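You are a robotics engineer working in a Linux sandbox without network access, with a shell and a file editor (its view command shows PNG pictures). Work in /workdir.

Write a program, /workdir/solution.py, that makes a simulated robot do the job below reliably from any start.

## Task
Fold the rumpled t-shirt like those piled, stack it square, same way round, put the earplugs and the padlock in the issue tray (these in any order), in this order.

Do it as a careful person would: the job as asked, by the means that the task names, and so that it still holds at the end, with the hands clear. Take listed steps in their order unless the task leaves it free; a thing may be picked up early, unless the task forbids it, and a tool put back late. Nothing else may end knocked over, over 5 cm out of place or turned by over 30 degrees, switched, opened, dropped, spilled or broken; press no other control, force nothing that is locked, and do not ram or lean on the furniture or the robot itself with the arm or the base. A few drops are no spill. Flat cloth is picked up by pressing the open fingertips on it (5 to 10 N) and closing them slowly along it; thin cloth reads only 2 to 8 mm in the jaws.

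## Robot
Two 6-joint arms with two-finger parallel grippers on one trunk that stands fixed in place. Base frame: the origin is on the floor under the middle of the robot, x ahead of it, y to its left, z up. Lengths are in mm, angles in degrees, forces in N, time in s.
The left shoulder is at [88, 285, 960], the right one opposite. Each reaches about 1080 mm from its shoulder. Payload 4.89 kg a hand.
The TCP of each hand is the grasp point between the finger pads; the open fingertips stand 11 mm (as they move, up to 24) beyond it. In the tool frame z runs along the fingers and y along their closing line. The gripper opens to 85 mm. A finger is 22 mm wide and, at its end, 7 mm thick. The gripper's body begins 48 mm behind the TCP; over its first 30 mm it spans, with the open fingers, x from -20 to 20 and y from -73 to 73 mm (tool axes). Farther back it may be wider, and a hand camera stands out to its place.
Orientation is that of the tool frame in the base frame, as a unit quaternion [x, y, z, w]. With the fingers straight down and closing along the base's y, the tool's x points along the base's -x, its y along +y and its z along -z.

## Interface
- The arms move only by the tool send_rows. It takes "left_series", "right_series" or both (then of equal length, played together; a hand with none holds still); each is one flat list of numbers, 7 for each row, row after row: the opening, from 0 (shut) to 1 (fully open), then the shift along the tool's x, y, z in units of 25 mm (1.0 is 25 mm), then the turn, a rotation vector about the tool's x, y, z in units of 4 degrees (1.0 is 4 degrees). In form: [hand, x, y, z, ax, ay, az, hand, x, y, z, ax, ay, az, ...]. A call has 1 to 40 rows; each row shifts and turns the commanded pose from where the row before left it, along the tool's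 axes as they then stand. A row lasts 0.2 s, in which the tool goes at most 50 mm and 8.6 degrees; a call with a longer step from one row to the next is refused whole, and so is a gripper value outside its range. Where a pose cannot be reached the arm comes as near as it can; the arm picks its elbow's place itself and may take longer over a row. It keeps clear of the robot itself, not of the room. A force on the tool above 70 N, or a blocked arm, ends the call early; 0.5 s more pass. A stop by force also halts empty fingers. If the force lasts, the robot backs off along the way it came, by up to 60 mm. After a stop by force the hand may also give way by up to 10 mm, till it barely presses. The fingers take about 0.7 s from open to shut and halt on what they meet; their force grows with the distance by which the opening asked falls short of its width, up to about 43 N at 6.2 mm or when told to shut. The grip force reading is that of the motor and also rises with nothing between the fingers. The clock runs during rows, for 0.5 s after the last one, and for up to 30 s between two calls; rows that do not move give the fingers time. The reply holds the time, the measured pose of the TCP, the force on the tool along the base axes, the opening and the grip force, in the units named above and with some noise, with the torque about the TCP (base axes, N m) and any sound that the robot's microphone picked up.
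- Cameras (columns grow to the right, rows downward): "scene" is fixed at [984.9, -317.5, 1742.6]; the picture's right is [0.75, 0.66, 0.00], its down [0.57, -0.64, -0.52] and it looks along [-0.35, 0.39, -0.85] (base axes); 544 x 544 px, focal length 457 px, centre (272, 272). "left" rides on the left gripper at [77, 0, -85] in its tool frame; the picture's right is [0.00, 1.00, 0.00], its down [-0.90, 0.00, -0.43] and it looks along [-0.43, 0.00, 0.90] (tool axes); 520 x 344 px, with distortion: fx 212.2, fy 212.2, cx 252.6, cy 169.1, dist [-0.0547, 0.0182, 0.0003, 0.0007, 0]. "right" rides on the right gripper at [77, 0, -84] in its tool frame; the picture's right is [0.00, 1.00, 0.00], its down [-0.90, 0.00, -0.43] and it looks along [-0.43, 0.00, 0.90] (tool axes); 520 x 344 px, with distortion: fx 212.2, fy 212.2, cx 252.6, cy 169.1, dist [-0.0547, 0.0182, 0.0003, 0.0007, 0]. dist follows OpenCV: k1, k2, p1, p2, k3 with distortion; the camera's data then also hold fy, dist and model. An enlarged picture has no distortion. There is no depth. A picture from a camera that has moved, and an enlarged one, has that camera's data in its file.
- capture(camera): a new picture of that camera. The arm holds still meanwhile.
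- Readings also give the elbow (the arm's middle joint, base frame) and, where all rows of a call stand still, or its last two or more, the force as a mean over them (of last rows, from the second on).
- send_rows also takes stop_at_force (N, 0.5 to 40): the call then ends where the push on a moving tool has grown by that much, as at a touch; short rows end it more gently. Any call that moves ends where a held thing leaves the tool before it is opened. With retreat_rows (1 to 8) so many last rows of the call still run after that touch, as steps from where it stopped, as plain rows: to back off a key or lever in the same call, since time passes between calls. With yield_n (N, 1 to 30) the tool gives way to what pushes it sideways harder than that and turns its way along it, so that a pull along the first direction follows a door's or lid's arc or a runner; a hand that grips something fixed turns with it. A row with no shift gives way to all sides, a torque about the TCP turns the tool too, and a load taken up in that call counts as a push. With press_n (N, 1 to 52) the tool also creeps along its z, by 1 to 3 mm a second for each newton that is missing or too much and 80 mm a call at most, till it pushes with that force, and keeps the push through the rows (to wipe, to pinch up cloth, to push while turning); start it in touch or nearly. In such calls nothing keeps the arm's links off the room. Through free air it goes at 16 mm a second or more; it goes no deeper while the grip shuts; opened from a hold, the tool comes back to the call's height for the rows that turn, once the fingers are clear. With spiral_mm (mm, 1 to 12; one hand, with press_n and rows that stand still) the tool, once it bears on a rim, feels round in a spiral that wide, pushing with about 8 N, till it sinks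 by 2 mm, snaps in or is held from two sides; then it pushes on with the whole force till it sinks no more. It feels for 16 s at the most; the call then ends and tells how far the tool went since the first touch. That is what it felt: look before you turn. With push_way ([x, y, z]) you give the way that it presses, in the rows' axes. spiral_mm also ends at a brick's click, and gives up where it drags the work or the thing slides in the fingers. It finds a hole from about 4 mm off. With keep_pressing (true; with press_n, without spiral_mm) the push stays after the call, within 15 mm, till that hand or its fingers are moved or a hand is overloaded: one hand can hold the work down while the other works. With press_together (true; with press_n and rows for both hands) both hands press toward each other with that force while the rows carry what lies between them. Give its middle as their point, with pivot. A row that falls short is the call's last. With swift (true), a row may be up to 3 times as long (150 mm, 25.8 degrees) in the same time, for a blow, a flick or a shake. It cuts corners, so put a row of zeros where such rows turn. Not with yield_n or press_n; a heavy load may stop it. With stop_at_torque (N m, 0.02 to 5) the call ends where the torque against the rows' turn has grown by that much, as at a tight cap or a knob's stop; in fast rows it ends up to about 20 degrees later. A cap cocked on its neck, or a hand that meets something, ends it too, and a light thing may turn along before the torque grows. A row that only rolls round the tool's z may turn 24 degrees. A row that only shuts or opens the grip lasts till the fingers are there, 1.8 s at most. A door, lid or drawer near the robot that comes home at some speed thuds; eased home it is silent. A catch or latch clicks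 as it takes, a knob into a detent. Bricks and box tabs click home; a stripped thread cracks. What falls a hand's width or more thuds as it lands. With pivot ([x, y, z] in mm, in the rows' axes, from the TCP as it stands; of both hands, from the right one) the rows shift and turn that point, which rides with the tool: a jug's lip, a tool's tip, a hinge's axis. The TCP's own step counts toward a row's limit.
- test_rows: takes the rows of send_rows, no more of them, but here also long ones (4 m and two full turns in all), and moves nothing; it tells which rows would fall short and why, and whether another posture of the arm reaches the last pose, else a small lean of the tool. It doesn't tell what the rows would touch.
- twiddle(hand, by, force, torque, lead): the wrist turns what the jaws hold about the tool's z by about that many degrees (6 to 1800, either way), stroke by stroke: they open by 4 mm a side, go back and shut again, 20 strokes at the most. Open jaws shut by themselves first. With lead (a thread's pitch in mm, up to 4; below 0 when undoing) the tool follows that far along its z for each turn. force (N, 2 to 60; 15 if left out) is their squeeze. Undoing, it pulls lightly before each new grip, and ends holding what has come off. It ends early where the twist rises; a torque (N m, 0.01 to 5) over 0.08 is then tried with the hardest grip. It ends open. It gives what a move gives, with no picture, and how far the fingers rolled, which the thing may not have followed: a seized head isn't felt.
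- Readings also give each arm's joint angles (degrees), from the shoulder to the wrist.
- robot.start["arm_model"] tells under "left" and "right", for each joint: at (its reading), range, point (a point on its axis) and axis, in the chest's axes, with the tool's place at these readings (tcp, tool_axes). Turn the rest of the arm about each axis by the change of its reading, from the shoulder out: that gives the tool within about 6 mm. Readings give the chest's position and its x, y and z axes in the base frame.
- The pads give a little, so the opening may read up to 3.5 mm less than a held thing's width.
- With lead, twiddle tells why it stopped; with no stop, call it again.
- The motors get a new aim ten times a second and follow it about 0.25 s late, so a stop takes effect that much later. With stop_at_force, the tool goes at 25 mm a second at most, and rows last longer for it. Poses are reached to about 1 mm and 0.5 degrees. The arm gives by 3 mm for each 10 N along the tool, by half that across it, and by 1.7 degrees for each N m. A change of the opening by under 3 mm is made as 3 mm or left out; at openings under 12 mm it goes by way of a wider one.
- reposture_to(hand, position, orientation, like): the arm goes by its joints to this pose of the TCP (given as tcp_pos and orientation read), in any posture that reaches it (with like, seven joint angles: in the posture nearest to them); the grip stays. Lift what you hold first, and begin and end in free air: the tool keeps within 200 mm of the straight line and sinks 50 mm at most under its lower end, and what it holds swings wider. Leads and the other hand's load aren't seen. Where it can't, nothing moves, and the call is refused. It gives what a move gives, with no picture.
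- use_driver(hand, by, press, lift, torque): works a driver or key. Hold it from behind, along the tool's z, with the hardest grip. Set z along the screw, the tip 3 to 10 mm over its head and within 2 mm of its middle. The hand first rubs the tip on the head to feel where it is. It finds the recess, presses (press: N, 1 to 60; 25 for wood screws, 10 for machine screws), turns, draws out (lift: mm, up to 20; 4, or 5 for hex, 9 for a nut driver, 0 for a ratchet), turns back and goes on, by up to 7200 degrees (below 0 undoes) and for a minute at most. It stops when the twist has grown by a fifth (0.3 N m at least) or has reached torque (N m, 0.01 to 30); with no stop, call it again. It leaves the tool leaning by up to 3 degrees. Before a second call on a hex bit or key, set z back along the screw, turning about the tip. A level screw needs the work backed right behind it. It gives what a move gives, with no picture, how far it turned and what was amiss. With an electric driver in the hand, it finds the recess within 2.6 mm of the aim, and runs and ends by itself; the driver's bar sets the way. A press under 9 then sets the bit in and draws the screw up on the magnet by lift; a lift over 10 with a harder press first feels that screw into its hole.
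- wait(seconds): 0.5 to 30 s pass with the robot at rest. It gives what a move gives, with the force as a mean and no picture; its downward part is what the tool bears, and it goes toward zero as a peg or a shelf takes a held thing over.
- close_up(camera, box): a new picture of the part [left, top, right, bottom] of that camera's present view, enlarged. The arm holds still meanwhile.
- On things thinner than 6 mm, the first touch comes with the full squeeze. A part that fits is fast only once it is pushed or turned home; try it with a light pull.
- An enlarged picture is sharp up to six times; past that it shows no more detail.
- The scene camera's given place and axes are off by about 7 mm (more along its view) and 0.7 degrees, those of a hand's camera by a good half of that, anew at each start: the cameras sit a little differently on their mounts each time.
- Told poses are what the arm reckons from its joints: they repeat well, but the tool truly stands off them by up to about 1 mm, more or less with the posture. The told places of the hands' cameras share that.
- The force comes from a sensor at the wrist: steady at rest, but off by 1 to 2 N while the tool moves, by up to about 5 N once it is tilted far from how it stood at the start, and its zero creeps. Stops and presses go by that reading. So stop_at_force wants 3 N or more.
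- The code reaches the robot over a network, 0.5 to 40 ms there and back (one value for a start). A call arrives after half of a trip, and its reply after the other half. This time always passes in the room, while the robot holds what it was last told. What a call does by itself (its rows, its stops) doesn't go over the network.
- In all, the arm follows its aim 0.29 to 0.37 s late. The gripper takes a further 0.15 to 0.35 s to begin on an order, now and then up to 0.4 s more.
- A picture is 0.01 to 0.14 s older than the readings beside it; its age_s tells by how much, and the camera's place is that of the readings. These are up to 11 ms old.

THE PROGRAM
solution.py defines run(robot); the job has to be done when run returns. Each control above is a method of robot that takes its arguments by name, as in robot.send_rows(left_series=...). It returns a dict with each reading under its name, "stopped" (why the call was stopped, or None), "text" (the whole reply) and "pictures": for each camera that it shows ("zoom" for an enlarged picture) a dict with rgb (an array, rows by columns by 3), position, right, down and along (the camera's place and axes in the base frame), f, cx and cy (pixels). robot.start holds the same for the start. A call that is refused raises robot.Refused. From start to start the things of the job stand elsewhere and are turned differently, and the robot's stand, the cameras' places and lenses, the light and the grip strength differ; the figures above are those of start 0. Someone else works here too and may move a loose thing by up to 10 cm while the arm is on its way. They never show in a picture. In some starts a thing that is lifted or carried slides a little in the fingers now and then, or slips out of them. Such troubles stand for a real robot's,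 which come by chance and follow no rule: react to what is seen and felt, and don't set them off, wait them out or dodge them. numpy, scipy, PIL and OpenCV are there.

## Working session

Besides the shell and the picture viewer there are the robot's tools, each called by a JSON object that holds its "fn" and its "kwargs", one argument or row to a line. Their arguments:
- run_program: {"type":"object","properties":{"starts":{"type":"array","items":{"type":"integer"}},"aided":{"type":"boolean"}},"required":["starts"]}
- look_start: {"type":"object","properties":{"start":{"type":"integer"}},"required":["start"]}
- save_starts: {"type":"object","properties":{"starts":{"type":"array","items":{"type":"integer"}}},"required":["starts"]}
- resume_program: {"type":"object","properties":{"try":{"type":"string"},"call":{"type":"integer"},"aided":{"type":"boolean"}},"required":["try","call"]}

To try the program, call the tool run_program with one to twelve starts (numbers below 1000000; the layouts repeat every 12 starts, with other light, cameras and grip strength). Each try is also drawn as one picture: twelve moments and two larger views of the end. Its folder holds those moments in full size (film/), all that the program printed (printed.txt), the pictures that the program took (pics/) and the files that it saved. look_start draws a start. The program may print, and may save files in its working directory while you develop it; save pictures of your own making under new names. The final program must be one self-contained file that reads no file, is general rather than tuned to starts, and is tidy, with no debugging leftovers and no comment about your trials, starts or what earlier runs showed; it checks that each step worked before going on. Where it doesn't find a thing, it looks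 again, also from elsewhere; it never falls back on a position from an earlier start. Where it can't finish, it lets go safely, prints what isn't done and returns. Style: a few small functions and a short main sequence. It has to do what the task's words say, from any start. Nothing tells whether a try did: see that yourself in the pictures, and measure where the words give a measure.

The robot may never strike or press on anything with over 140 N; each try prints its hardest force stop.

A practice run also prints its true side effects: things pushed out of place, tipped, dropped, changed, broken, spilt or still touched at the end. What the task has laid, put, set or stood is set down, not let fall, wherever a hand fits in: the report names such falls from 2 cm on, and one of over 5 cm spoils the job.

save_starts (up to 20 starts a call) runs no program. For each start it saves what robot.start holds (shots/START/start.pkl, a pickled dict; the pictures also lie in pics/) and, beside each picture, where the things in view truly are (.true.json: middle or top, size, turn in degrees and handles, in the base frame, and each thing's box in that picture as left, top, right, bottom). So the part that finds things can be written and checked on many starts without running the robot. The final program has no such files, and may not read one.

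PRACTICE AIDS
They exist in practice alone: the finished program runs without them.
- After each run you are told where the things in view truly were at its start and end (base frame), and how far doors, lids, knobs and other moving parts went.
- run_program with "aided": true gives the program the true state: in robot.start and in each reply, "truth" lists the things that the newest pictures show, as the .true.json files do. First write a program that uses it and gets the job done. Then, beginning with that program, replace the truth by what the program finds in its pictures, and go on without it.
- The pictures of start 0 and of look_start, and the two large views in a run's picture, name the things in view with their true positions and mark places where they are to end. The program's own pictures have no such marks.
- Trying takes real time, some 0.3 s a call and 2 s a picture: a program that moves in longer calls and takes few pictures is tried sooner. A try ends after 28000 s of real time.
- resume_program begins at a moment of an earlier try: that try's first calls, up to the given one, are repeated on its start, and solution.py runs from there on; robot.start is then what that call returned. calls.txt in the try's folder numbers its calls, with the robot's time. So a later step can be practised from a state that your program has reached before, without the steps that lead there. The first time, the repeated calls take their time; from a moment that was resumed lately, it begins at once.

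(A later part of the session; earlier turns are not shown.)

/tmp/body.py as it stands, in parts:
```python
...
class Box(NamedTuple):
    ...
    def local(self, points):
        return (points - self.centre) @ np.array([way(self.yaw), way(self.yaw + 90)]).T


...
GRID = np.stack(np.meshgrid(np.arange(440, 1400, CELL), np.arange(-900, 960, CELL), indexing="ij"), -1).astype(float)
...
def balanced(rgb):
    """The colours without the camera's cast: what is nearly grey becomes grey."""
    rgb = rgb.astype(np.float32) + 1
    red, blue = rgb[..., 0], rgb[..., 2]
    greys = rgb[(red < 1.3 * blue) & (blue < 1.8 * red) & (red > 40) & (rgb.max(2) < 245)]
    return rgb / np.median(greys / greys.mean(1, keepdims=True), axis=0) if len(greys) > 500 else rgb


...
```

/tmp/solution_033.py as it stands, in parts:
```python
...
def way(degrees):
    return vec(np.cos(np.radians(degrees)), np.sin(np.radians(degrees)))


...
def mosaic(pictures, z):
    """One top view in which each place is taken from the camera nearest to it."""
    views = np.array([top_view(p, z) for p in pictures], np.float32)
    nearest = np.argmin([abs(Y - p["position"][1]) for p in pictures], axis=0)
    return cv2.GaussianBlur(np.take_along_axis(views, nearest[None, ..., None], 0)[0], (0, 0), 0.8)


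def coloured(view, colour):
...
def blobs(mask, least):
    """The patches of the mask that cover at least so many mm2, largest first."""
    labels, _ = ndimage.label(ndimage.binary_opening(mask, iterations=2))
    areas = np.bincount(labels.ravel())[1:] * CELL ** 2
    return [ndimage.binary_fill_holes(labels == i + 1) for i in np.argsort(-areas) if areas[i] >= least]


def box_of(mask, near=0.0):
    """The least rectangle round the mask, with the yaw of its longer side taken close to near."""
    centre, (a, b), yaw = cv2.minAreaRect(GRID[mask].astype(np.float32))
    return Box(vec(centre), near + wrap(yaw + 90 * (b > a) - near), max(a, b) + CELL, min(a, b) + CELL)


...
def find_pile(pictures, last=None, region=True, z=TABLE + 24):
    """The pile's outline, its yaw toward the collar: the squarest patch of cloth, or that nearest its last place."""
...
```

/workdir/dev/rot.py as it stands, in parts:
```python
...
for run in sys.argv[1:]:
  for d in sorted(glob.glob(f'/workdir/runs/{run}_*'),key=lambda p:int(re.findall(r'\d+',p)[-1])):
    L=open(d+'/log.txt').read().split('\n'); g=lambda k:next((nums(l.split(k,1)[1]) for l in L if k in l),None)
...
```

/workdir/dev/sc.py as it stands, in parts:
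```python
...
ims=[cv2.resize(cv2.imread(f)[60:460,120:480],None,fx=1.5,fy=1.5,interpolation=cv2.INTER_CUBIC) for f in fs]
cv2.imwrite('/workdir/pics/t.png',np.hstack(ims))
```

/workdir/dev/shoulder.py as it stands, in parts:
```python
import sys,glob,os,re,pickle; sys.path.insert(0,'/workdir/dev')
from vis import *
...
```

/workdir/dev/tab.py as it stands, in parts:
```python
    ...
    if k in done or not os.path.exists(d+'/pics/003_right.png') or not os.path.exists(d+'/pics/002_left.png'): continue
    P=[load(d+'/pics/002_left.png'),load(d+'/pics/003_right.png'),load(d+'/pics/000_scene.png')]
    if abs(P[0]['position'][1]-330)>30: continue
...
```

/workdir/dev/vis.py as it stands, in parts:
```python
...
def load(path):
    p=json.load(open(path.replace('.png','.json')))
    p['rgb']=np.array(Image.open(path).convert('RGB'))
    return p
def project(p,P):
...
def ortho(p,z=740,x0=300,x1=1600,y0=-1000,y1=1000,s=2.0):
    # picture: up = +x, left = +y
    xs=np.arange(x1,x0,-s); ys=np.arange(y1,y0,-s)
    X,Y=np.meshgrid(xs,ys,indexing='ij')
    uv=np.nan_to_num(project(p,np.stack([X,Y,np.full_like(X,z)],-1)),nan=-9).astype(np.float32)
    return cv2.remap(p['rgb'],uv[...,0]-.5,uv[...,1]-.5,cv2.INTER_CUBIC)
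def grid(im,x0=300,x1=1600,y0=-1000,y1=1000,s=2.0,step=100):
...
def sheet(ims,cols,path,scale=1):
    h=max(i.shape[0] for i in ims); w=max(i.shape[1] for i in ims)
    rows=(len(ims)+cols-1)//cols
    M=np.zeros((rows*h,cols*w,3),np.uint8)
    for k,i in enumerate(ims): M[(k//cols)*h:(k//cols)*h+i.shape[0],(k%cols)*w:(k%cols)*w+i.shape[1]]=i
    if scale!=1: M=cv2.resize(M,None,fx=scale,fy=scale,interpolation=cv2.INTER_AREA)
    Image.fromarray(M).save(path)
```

View /workdir/runs/033_start165/film.png

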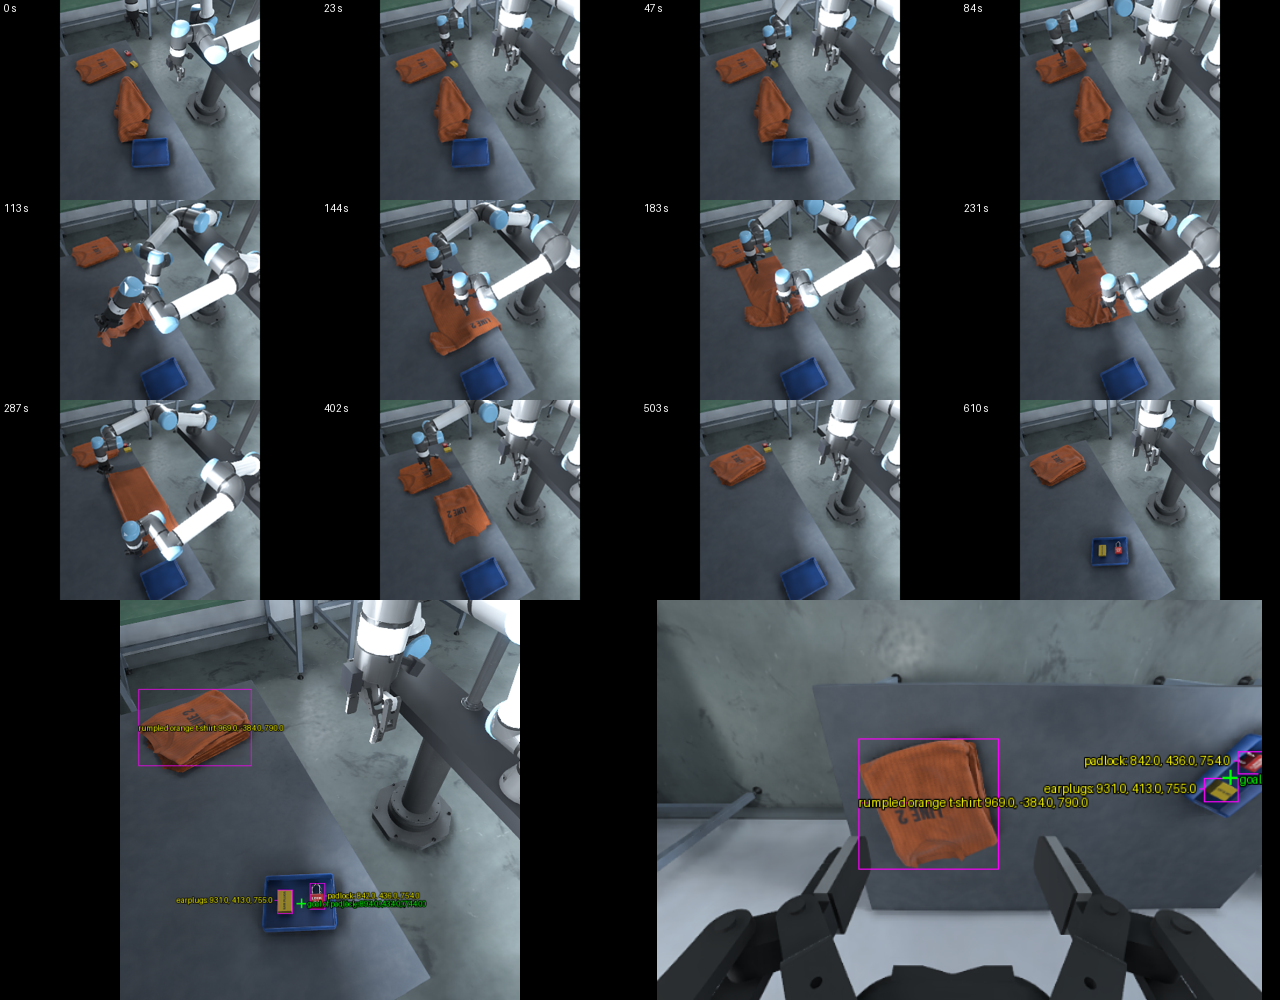

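```bash
cd /workdir && cat > dev/un.py <<'E'
import sys,glob,os,re; sys.path.insert(0,'/workdir/dev')
from vis import *
import importlib.util
spec=importlib.util.spec_from_file_location('sol','/tmp/solution_033.py'); S=importlib.util.module_from_spec(spec); spec.loader.exec_module(S)
# usage: un.py run cols [starts|-]: last right-hand picture laid onto the stack's top, and the last scene frame enlarged
run,cols=sys.argv[1],int(sys.argv[2]); only=[int(i) for i in sys.argv[3].split(',')] if len(sys.argv)>3 and sys.argv[3]!='-' else None
s=float(sys.argv[4]) if len(sys.argv)>4 else 1.3
def arr(p): return {k:(np.array(v,float) if isinstance(v,list) else v) for k,v in p.items()}
ims=[]
for d in sorted(glob.glob(f'/workdir/runs/{run}_*'),key=lambda p:int(re.findall(r'\d+',p)[-1])):
    n=int(re.findall(r'\d+',d)[-1])
    if only and n not in only: continue
    R=sorted(glob.glob(d+'/pics/*right.png')); Lf=sorted(glob.glob(d+'/pics/*left.png'))
    p=arr(load(R[-1])); first=[arr(load(Lf[1])),arr(load(R[1]))]
    home=S.find_pile(first); box=S.find_pile([p],home,True,786)
    c=box.centre; u=S.way(box.yaw); v=np.array([u[1],-u[0]])
    A,B=np.meshgrid(np.arange(240,-240,-s),np.arange(-200,200,s),indexing='ij'); W=c+A[...,None]*u+B[...,None]*v
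    uv=np.nan_to_num(project(p,np.dstack([W,np.full_like(A,786)])),nan=-9).astype(np.float32)
    im=np.ascontiguousarray(cv2.remap(p['rgb'],uv[...,0]-.5,uv[...,1]-.5,cv2.INTER_CUBIC))
    px=lambda al,ac:(int((ac+200)/s),int((240-al)/s))
    cv2.rectangle(im,px(186,-143),px(-186,143),(255,255,255),1)
    cv2.putText(im,str(n),(6,18),0,.6,(255,255,255),2)
    sc=load(d+'/pics/000_scene.png'); fin=np.array(Image.open(sorted(glob.glob(d+'/film/*.png'))[-1]).convert('RGB'))
    k=fin.shape[0]/sc['rgb'].shape[0]; q=project(sc,[*c,775])*k; r=68*k; h=im.shape[0]
    M=np.array([[h/2/r,0,h/2-q[0]*h/2/r],[0,h/2/r,h/2-q[1]*h/2/r]])
    ims.append(np.hstack([im,cv2.warpAffine(fin,M,(h,h),flags=cv2.INTER_CUBIC)]))
    print(n,'pile at start',np.round(home.centre),round(home.yaw,1),round(home.length),round(home.width),'| stack at end',np.round(box.centre),round(box.yaw,1),round(box.length),round(box.width))
sheet(ims,cols,'/workdir/pics/t.png',1)
E
python3 dev/un.py 033 2 156,157,158,159,160,161 && cp pics/t.png pics/u1.png && python3 dev/un.py 033 2 162,163,164,165,166,167 && cp pics/t.png pics/u2.png
```

```text
156 pile at start [ 935. -364.] 9.5 359 290 | stack at end [ 939. -363.] 15.0 388 294
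157 pile at start [ 941. -519.] 0.0 360 288 | stack at end [ 968. -527.] 7.2 372 321
158 pile at start [ 925. -493.] -7.4 358 290 | stack at end [ 925. -499.] -4.4 376 300
159 pile at start [ 919. -397.] 4.4 352 286 | stack at end [ 915. -402.] 2.9 382 289
160 pile at start [ 895. -513.] 11.8 357 287 | stack at end [ 899. -513.] 15.1 390 299
161 pile at start [ 854. -302.] -1.0 357 294 | stack at end [ 856. -289.] -2.1 365 307
162 pile at start [ 970. -403.] -3.7 355 290 | stack at end [ 967. -402.] -5.7 391 290
163 pile at start [ 917. -356.] 4.1 360 293 | stack at end [ 918. -366.] 4.5 384 301
164 pile at start [ 884. -388.] -0.8 355 288 | stack at end [ 887. -404.] 0.0 388 302
165 pile at start [ 968. -377.] 8.1 356 287 | stack at end [ 980. -379.] 14.0 378 303
166 pile at start [1065. -280.] 2.7 359 290 | stack at end [1061. -277.] 6.5 410 295
167 pile at start [ 906. -518.] 12.9 355 287 | stack at end [ 912. -512.] 21.0 387 304
```

View /workdir/pics/u1.png

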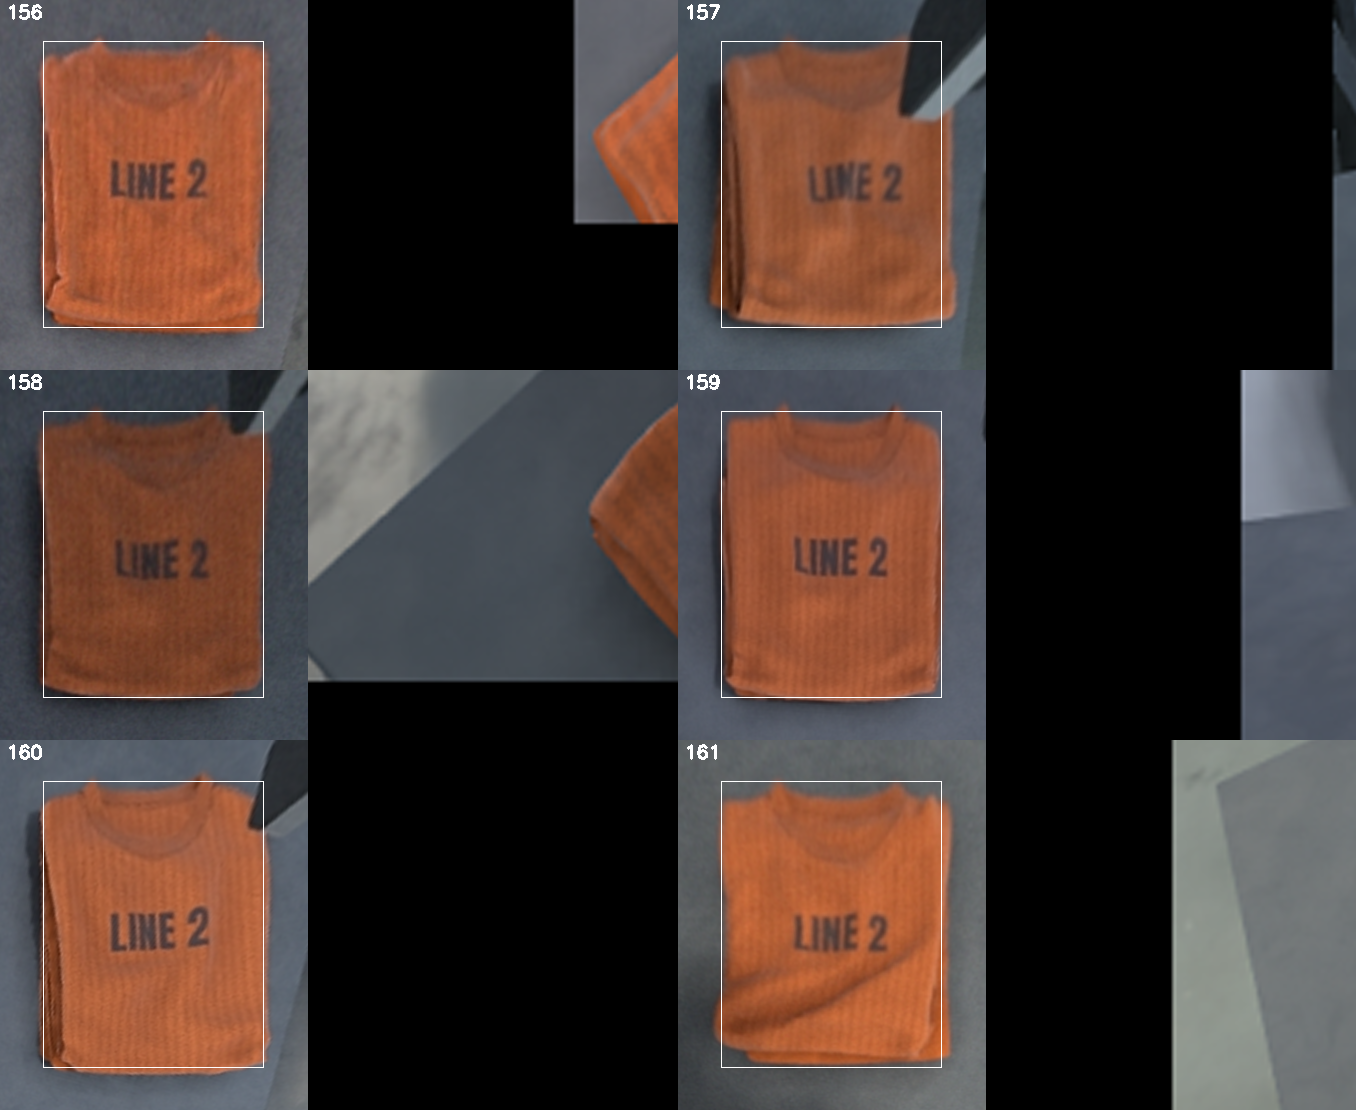

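View /workdir/pics/u2.png

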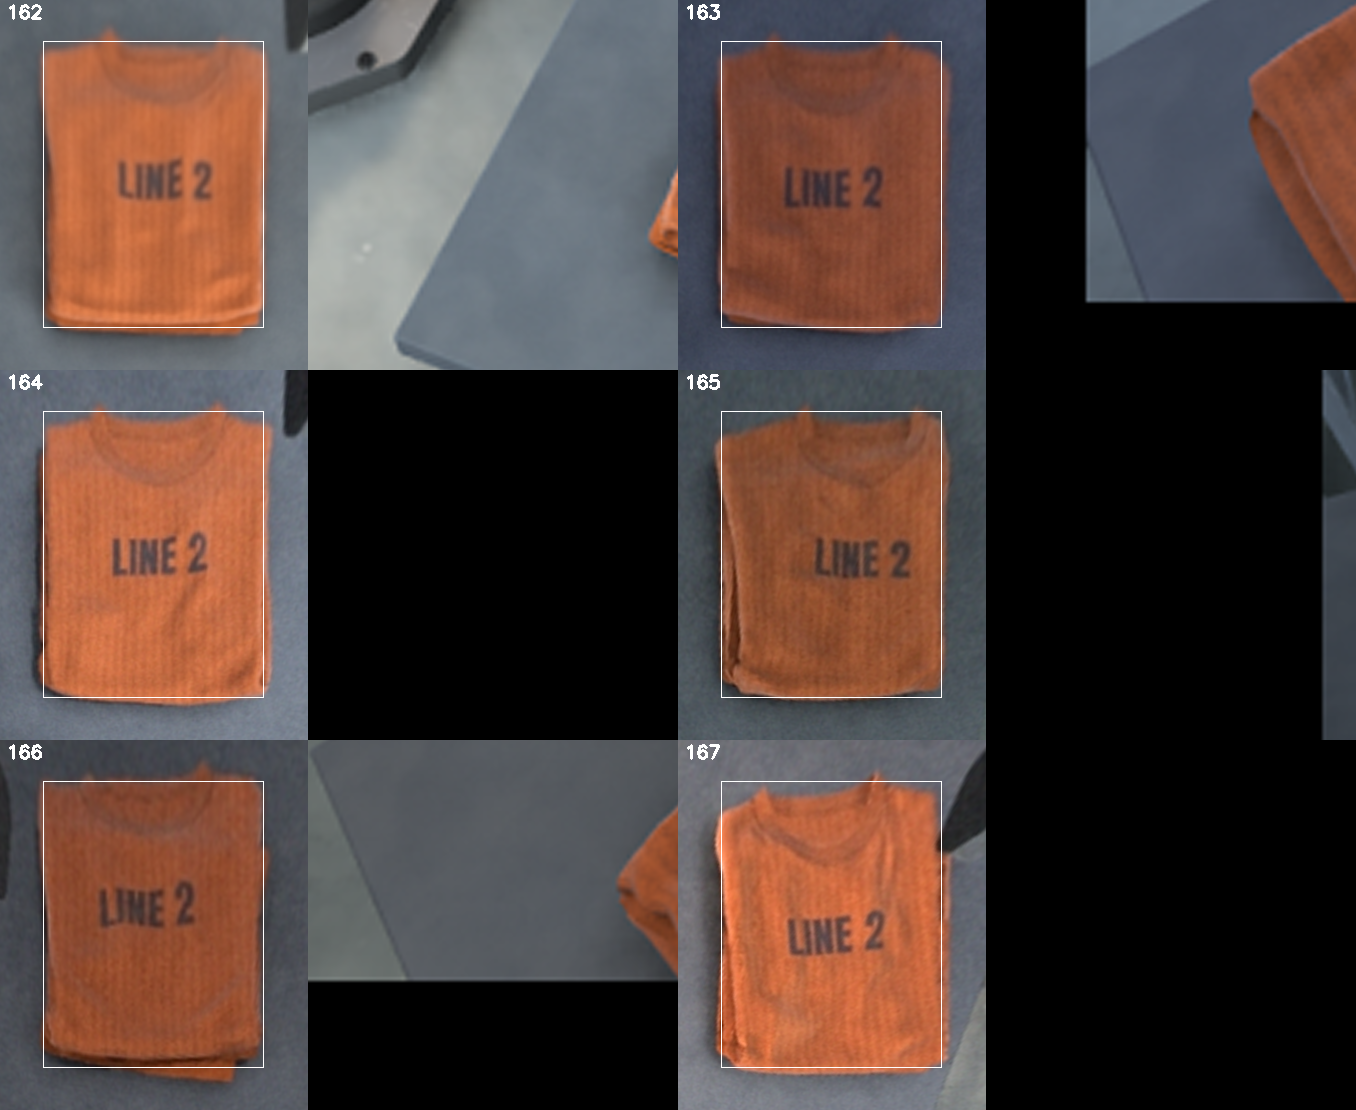

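```bash
cd /workdir && python3 - <<'E'
import sys,glob; sys.path.insert(0,'dev')
from vis import *
for n in (157,161,165,166):
    d=f'runs/033_start{n}'
    print(Image.open(sorted(glob.glob(d+'/film/*.png'))[-1]).size, Image.open(d+'/pics/000_scene.png').size, Image.open(d+'/film.png').size)
ims=[np.array(Image.open(sorted(glob.glob(f'runs/033_start{n}/film/*.png'))[-1]).convert('RGB')) for n in (157,161,165,166)]
sheet(ims,2,'pics/t.png',1 if ims[0].shape[0]<700 else .6)
E
```

```text
(640, 400) (544, 544) (1280, 1000)
(640, 400) (544, 544) (1280, 1000)
(640, 400) (544, 544) (1280, 1000)
(640, 400) (544, 544) (1280, 1000)
```

View /workdir/pics/t.png

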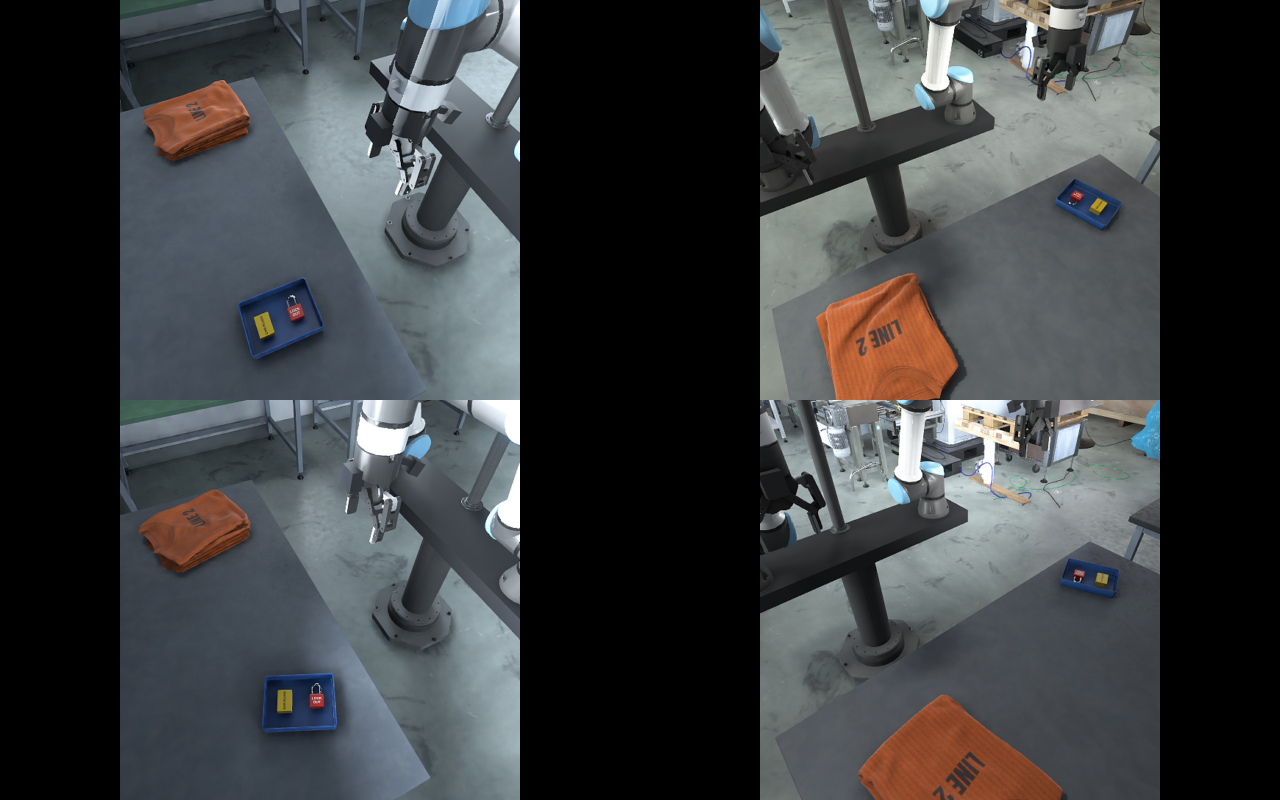

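```bash
cd /workdir && cat > dev/un2.py <<'E'
import sys,glob,os,re; sys.path.insert(0,'/workdir/dev')
from vis import *
import importlib.util
spec=importlib.util.spec_from_file_location('sol','/tmp/solution_033.py'); S=importlib.util.module_from_spec(spec); spec.loader.exec_module(S)
# usage: un2.py run [starts|-] scale: pile before stacking | stack after it, same frame
run=sys.argv[1]; only=[int(i) for i in sys.argv[2].split(',')] if len(sys.argv)>2 and sys.argv[2]!='-' else None
s=float(sys.argv[3]) if len(sys.argv)>3 else 1.3
def arr(p): return {k:(np.array(v,float) if isinstance(v,list) else v) for k,v in p.items()}
def view(p,box,z,s=s):
    c=box.centre; u=S.way(box.yaw); v=np.array([u[1],-u[0]])
    A,B=np.meshgrid(np.arange(240,-240,-s),np.arange(-200,200,s),indexing='ij'); W=c+A[...,None]*u+B[...,None]*v
    uv=np.nan_to_num(project(p,np.dstack([W,np.full_like(A,z)])),nan=-9).astype(np.float32)
    return np.ascontiguousarray(cv2.remap(p['rgb'],uv[...,0]-.5,uv[...,1]-.5,cv2.INTER_CUBIC))
ims=[]
for d in sorted(glob.glob(f'/workdir/runs/{run}_*'),key=lambda p:int(re.findall(r'\d+',p)[-1])):
    n=int(re.findall(r'\d+',d)[-1])
    if only and n not in only: continue
    R=[arr(load(f)) for f in sorted(glob.glob(d+'/pics/*right.png'))]; R=[p for p in R if p['position'][2]>1200]
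    found=[]
    for k,p in enumerate(R):
        if k<10: continue
        m=S.blobs(S.coloured(S.mosaic([p],770),'orange')&(S.Y<20),60000)
        for b in m[:1]:
            box=S.box_of(b,90)
            if abs(box.yaw-90)<25 and box.width<345 and box.centre[1]<-100: found.append((k,box))
    print(n,[(k,np.round(b.centre).tolist(),round(b.yaw),round(b.length),round(b.width)) for k,b in found])
E
python3 dev/un2.py 033 156,157,166
```

```text
156 [(29, [807.0, -242.0], 92, 359, 285), (30, [798.0, -232.0], 94, 397, 306)]
157 [(28, [856.0, -220.0], 90, 364, 292), (29, [861.0, -225.0], 91, 394, 308)]
166 [(30, [864.0, -200.0], 89, 364, 291), (31, [865.0, -202.0], 91, 394, 303)]
```

```bash
cd /workdir && python3 - <<'E'
s=open('dev/un2.py').read()
s=s[:s.index("    print(n,[(k")]+'''    (k0,pile),(k1,st)=found[0],found[-1]
    a=view(R[k0],pile,775); b=view(R[k1],pile,788)
    px=lambda al,ac:(int((ac+200)/s),int((240-al)/s))
    cnt=cv2.findContours(S.coloured(S.balanced(a),'orange').astype(np.uint8),cv2.RETR_EXTERNAL,cv2.CHAIN_APPROX_NONE)[0]
    m=S.coloured(S.mosaic([R[k0]],775),'orange'); L=pile.local(S.GRID[S.blobs(m&(S.Y<pile.centre[1]+200),60000)[0]])
    m2=S.blobs(S.coloured(S.mosaic([R[k1]],788),'orange')&(S.Y<60),60000)[0]; L2=pile.local(S.GRID[m2])
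    def edges(L):
        side=lambda lo,hi:np.round([np.max(L[(L[:,0]>lo)&(L[:,0]<hi),1]),-np.min(L[(L[:,0]>lo)&(L[:,0]<hi),1])])
        end=lambda lo,hi:np.round([np.max(L[(L[:,1]>lo)&(L[:,1]<hi),0]),-np.min(L[(L[:,1]>lo)&(L[:,1]<hi),0])])
        return np.hstack([side(100,140),side(-140,-100),end(100,120),end(-120,-100)])
    e=edges(L2)-edges(L)
    print(n,'outline beyond the pile: collar end L/R',e[:2],'fold end L/R',e[2:4],'shoulder L/R',e[[4,6]],'fold L/R',e[[5,7]])
    for im in (a,b): cv2.rectangle(im,px(pile.length/2,-143),px(-pile.length/2,143),(255,255,255),1)
    cv2.putText(a,str(n),(6,18),0,.6,(255,255,255),2); ims.append(np.hstack([a,b]))
sheet(ims,2,'/workdir/pics/t.png',1)
'''
open('dev/un2.py','w').write(s)
E
python3 dev/un2.py 033 156,157,158,159,160,161 && cp pics/t.png pics/u1.png && python3 dev/un2.py 033 162,163,164,165,166,167 && cp pics/t.png pics/u2.png
```

```text
156 outline beyond the pile: collar end L/R [23. -8.] fold end L/R [9. 0.] shoulder L/R [33. 30.] fold L/R [ 4. -6.]
157 outline beyond the pile: collar end L/R [ 6. -2.] fold end L/R [2. 4.] shoulder L/R [ 4. 18.] fold L/R [ 6. 16.]
158 outline beyond the pile: collar end L/R [-46.   8.] fold end L/R [-56.   6.] shoulder L/R [-80. -40.] fold L/R [22. 28.]
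159 outline beyond the pile: collar end L/R [-36. -16.] fold end L/R [-28. -26.] shoulder L/R [-58. -58.] fold L/R [18. 34.]
160 outline beyond the pile: collar end L/R [8. 0.] fold end L/R [2. 3.] shoulder L/R [24. 24.] fold L/R [ 6. 10.]
161 outline beyond the pile: collar end L/R [13.  2.] fold end L/R [11.  0.] shoulder L/R [8. 4.] fold L/R [12. -1.]
162 outline beyond the pile: collar end L/R [4. 4.] fold end L/R [ 0. -2.] shoulder L/R [24. 30.] fold L/R [-4.  0.]
163 outline beyond the pile: collar end L/R [ 0. 13.] fold end L/R [1. 5.] shoulder L/R [14. 12.] fold L/R [12. 20.]
164 outline beyond the pile: collar end L/R [-16. -18.] fold end L/R [-10. -22.] shoulder L/R [-52. -54.] fold L/R [32. 34.]
165 outline beyond the pile: collar end L/R [-30.  -4.] fold end L/R [-27. -23.] shoulder L/R [-83. -66.] fold L/R [24. 34.]
166 outline beyond the pile: collar end L/R [ 14. -10.] fold end L/R [3. 0.] shoulder L/R [22. 11.] fold L/R [ 8. 10.]
167 outline beyond the pile: collar end L/R [23. -2.] fold end L/R [8. 6.] shoulder L/R [21. 26.] fold L/R [14.  4.]
```

View /workdir/pics/u1.png

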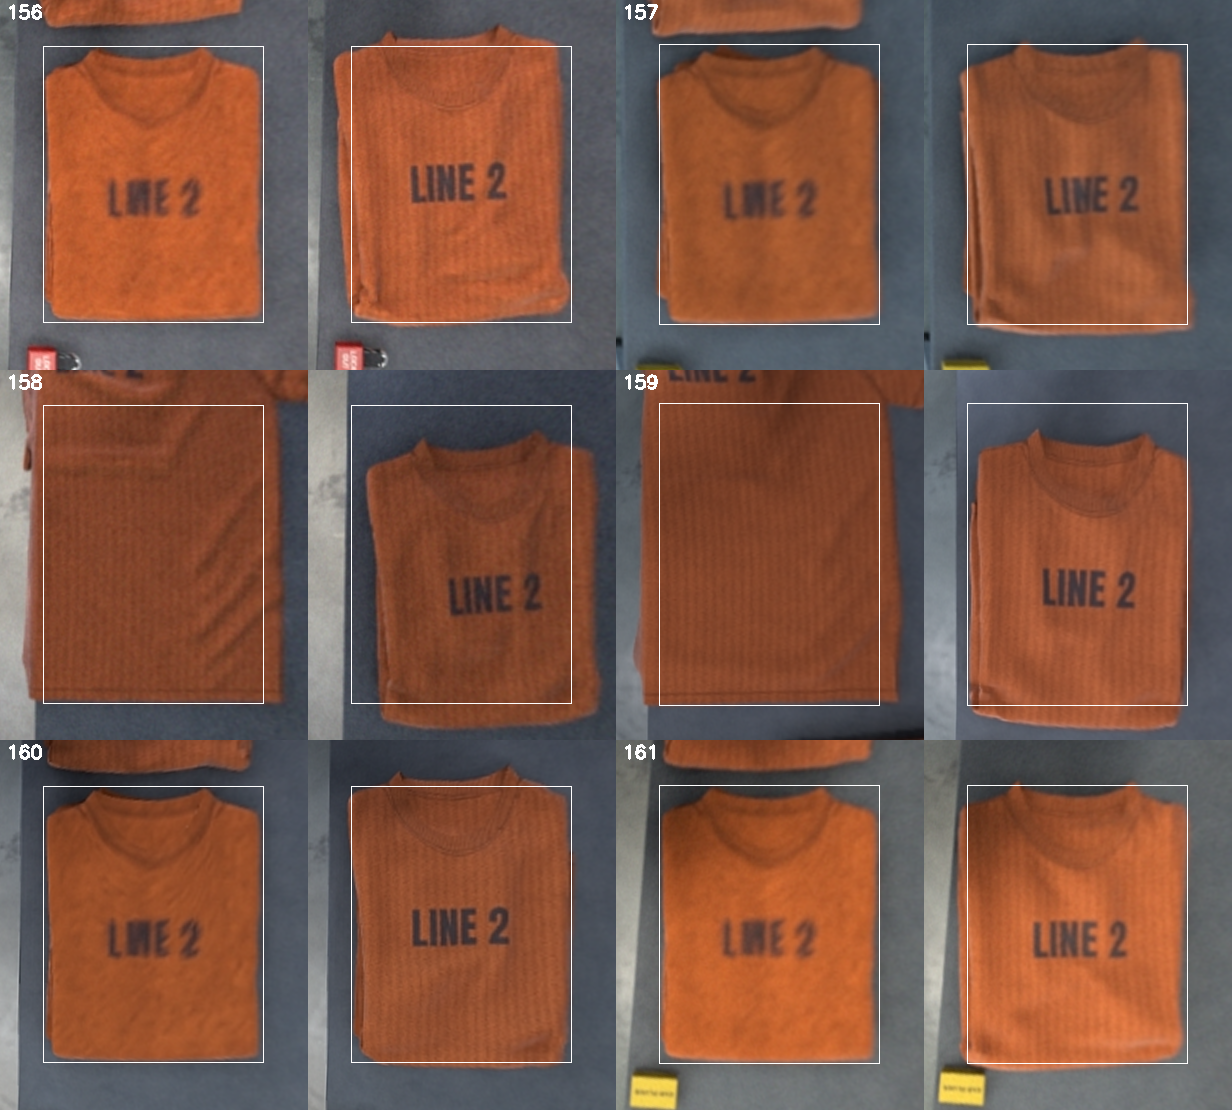

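View /workdir/pics/u2.png

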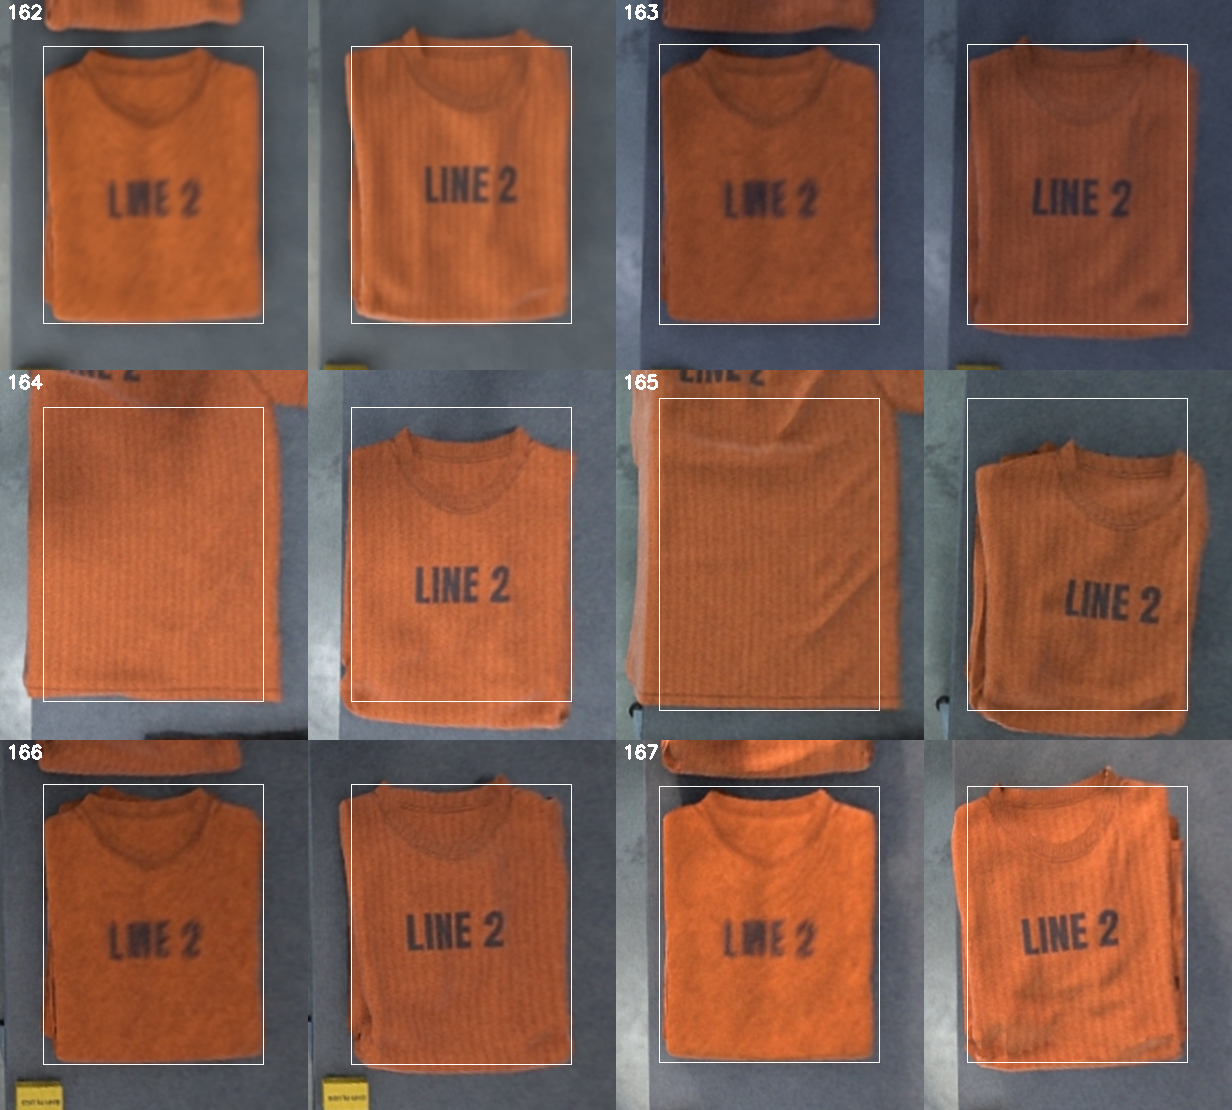

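```bash
cd /workdir && python3 - <<'E'
s=open('dev/un2.py').read()
s=s.replace("(k0,pile),(k1,st)=found[0],found[-1]","""k1,st=found[-1]; k0=k1-1
    m=S.blobs(S.coloured(S.mosaic([R[k0]],775),'orange')&(st.local(S.GRID)[...,0]<st.length/2+2)&(S.Y<60),60000)[0]; pile=S.box_of(m,90)""")
s=s.replace("m=S.coloured(S.mosaic([R[k0]],775),'orange'); L=pile.local(S.GRID[S.blobs(m&(S.Y<pile.centre[1]+200),60000)[0]])","L=pile.local(S.GRID[m])")
open('dev/un2.py','w').write(s)
E
python3 dev/un2.py 033 158,159,164,165 1.1
```

```text
158 outline beyond the pile: collar end L/R [ 5. 13.] fold end L/R [1. 3.] shoulder L/R [10. 14.] fold L/R [ 8. 12.]
159 outline beyond the pile: collar end L/R [4. 2.] fold end L/R [6. 2.] shoulder L/R [22. 20.] fold L/R [ 4. 12.]
164 outline beyond the pile: collar end L/R [ 0. 14.] fold end L/R [ 8. 16.] shoulder L/R [20. 24.] fold L/R [ 8. 18.]
165 outline beyond the pile: collar end L/R [14.  6.] fold end L/R [2. 4.] shoulder L/R [-4. 22.] fold L/R [12. 18.]
```

View /workdir/pics/t.png

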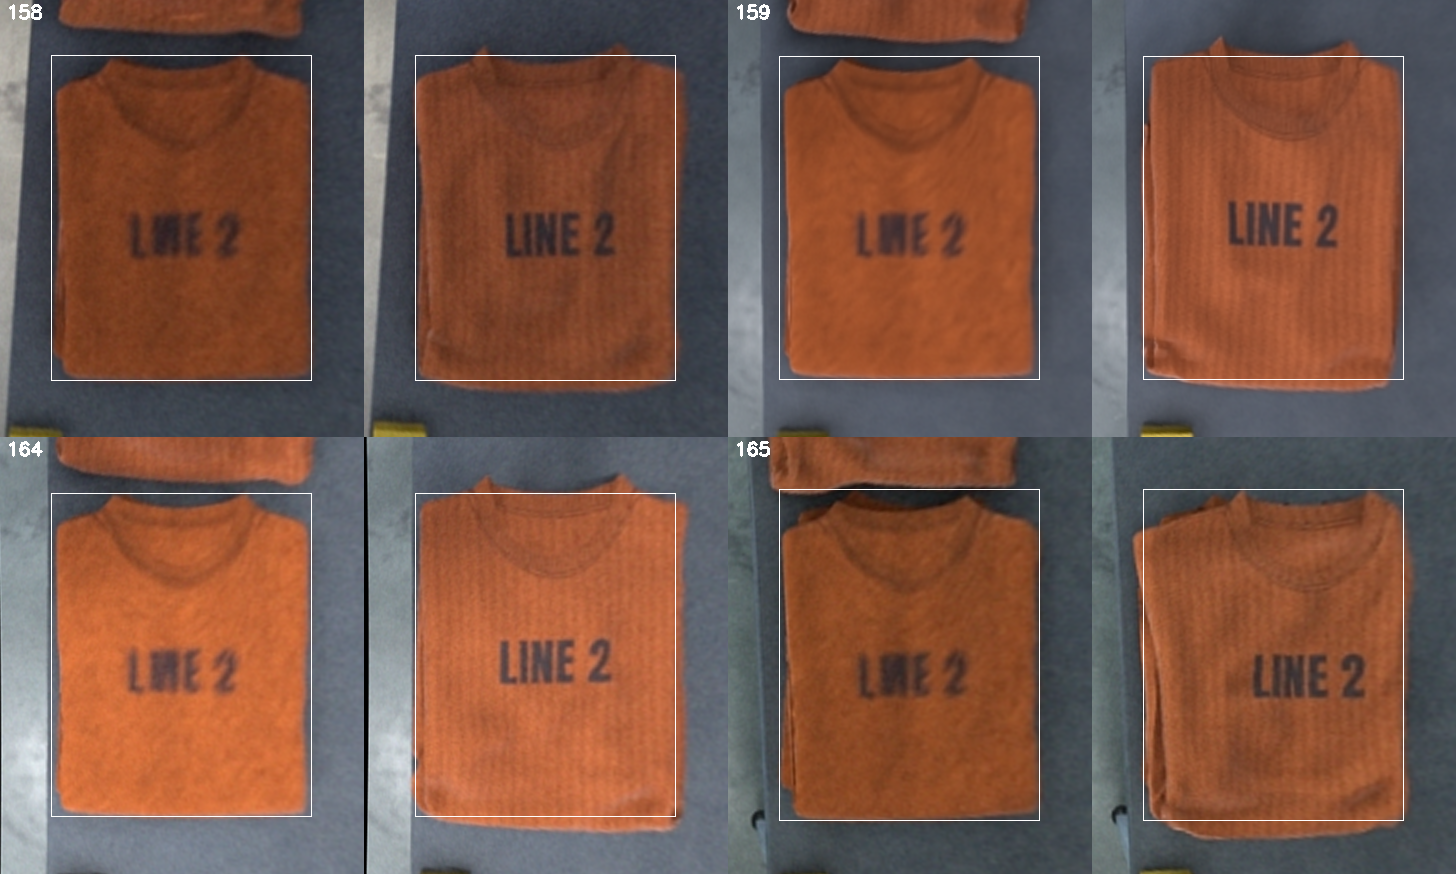

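```bash
cd /workdir && cat > dev/seq.py <<'E'
import sys,glob,os,re; sys.path.insert(0,'/workdir/dev')
from vis import *
# usage: seq.py rundir first last cols mmperpx x0 x1 y0 y1 z: pairs of high looks as one top view
d=sys.argv[1]; a,b,cols=map(int,sys.argv[2:5]); s=float(sys.argv[5]); x0,x1,y0,y1,z=map(float,sys.argv[6:11])
R=[f for f in sorted(glob.glob(d+'/pics/*right.png')) if load(f)['position'][2]>1200]
ims=[]
for k,f in list(enumerate(R))[a:b or None]:
    n=int(os.path.basename(f)[:3]); r=load(f); l=load(f'{d}/pics/{n-1:03d}_left.png')
    A=ortho(l,z,x0,x1,y0,y1,s); B=ortho(r,z,x0,x1,y0,y1,s); mid=(l['position'][1]+r['position'][1])/2
    c=int(np.clip((y1-mid)/s,0,A.shape[1])); A[:,c:]=B[:,c:]; A=grid(A,x0,x1,y0,y1,s); cv2.putText(A,f'{k}:{n}',(30,30),0,.6,(255,255,255),2); ims.append(A)
print(len(R)); sheet(ims,cols,'/workdir/pics/t.png',1)
E
python3 dev/seq.py runs/033_start165 15 27 3 2.2 640 1200 -350 620 744 && cp pics/t.png pics/u1.png; python3 dev/un2.py 033 161 >/dev/null; python3 dev/seq.py runs/033_start161 29 37 4 1.6 560 1100 -520 0 788 && cp pics/t.png pics/u2.png
```

```text
51
48
```

View /workdir/pics/u1.png

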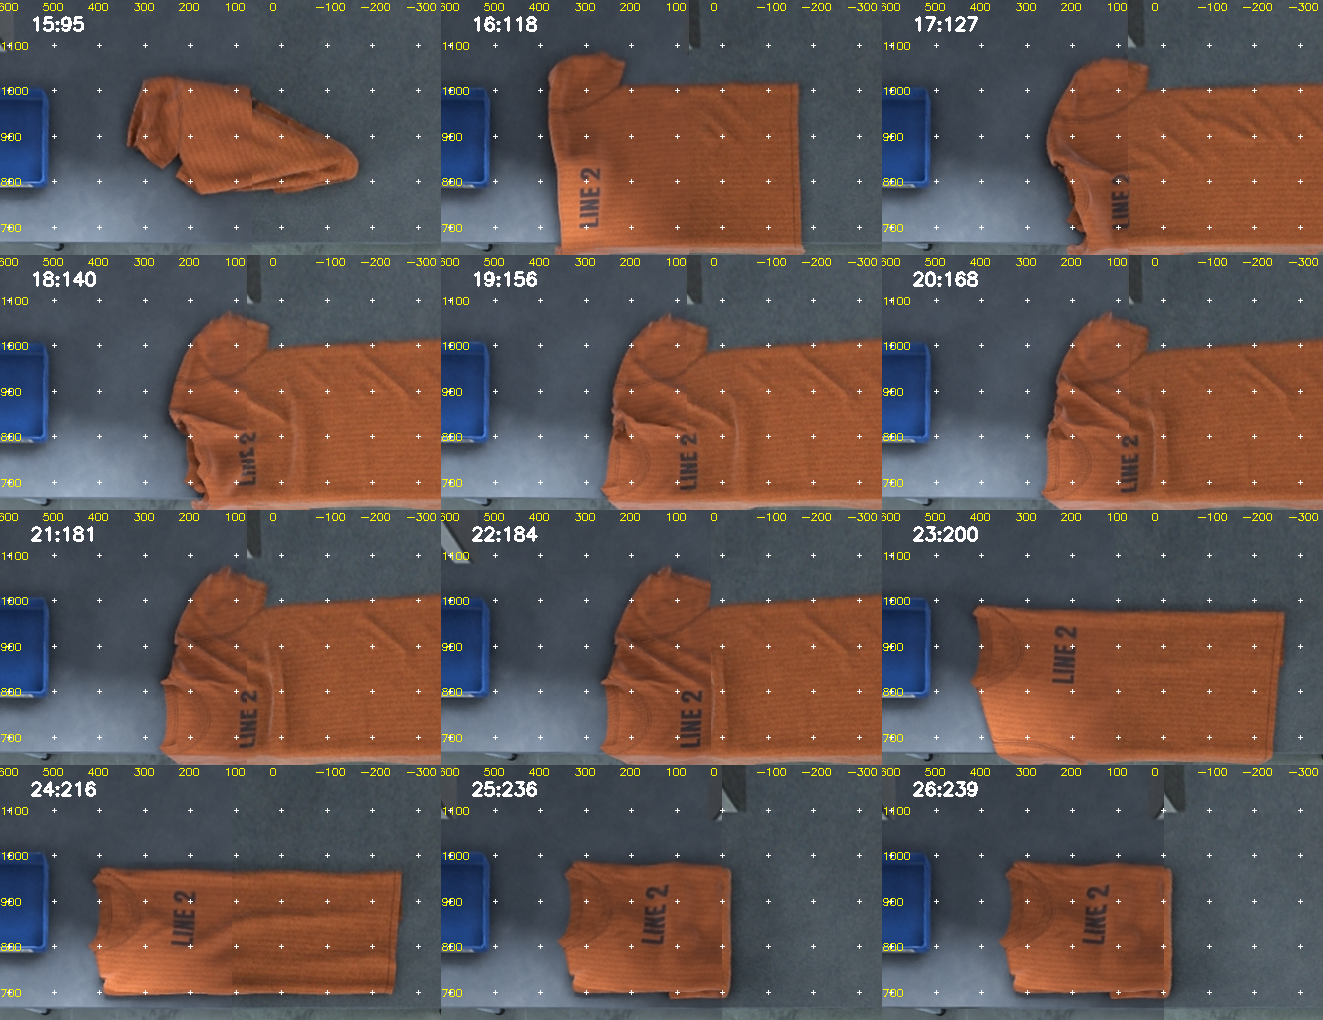

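View /workdir/pics/u2.png

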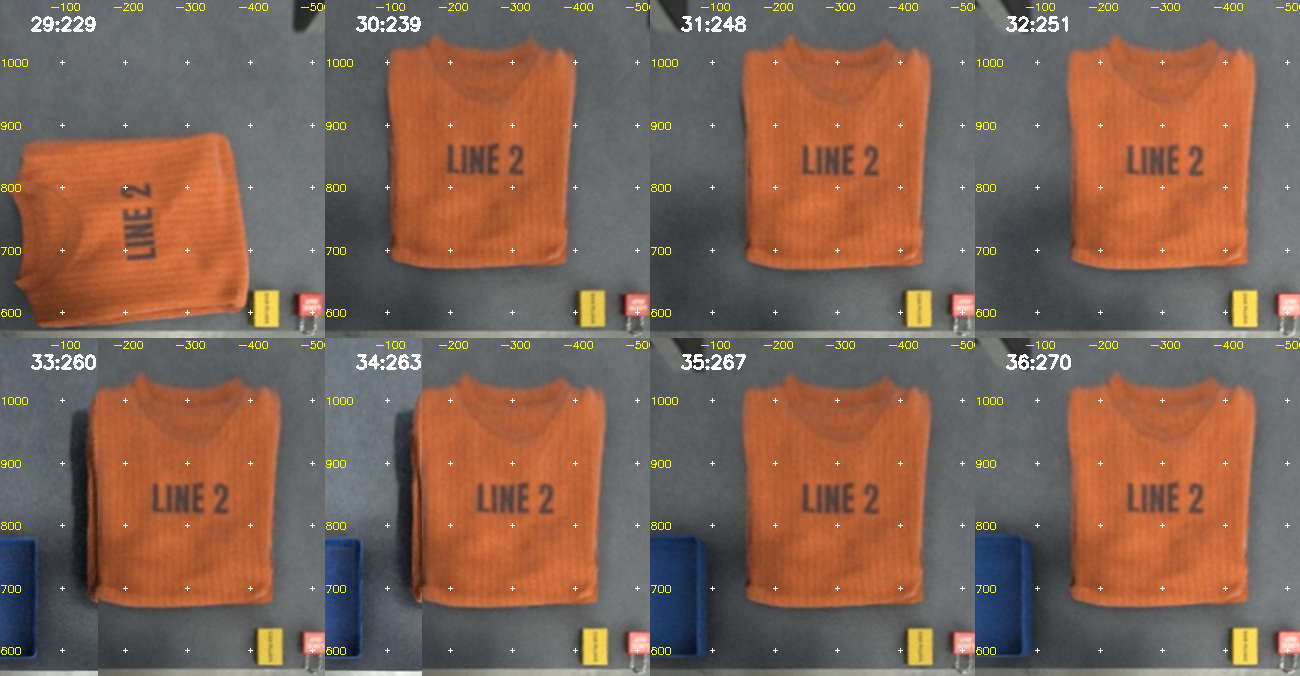

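```bash
cd /workdir && python3 dev/seq.py runs/033_start161 36 48 4 1.9 540 1100 -540 80 788; sed -n 255,300p runs/033_start161/calls.txt | grep -v capture | tr '\n' ';'; cat runs/033_start161/printed.txt
```

```text
48
257 458.7 s send_rows;259 460.0 s send_rows;261 461.2 s send_rows;262 464.5 s send_rows;263 466.5 s send_rows;264 468.0 s send_rows;265 469.6 s send_rows;266 472.3 s send_rows;269 474.9 s send_rows;271 476.3 s send_rows;273 477.5 s send_rows;274 480.8 s send_rows;275 483.1 s send_rows;276 487.0 s send_rows;277 489.7 s send_rows;278 491.2 s send_rows;279 492.6 s send_rows;280 496.8 s send_rows;283 500.2 s send_rows;286 502.9 s send_rows;289 505.9 s send_rows;290 508.0 s send_rows;291 509.5 s send_rows;292 514.7 s send_rows;293 516.2 s send_rows;294 517.6 s send_rows;295 520.1 s send_rows;298 522.2 s send_rows;Trying again: the right hand holds nothing
```

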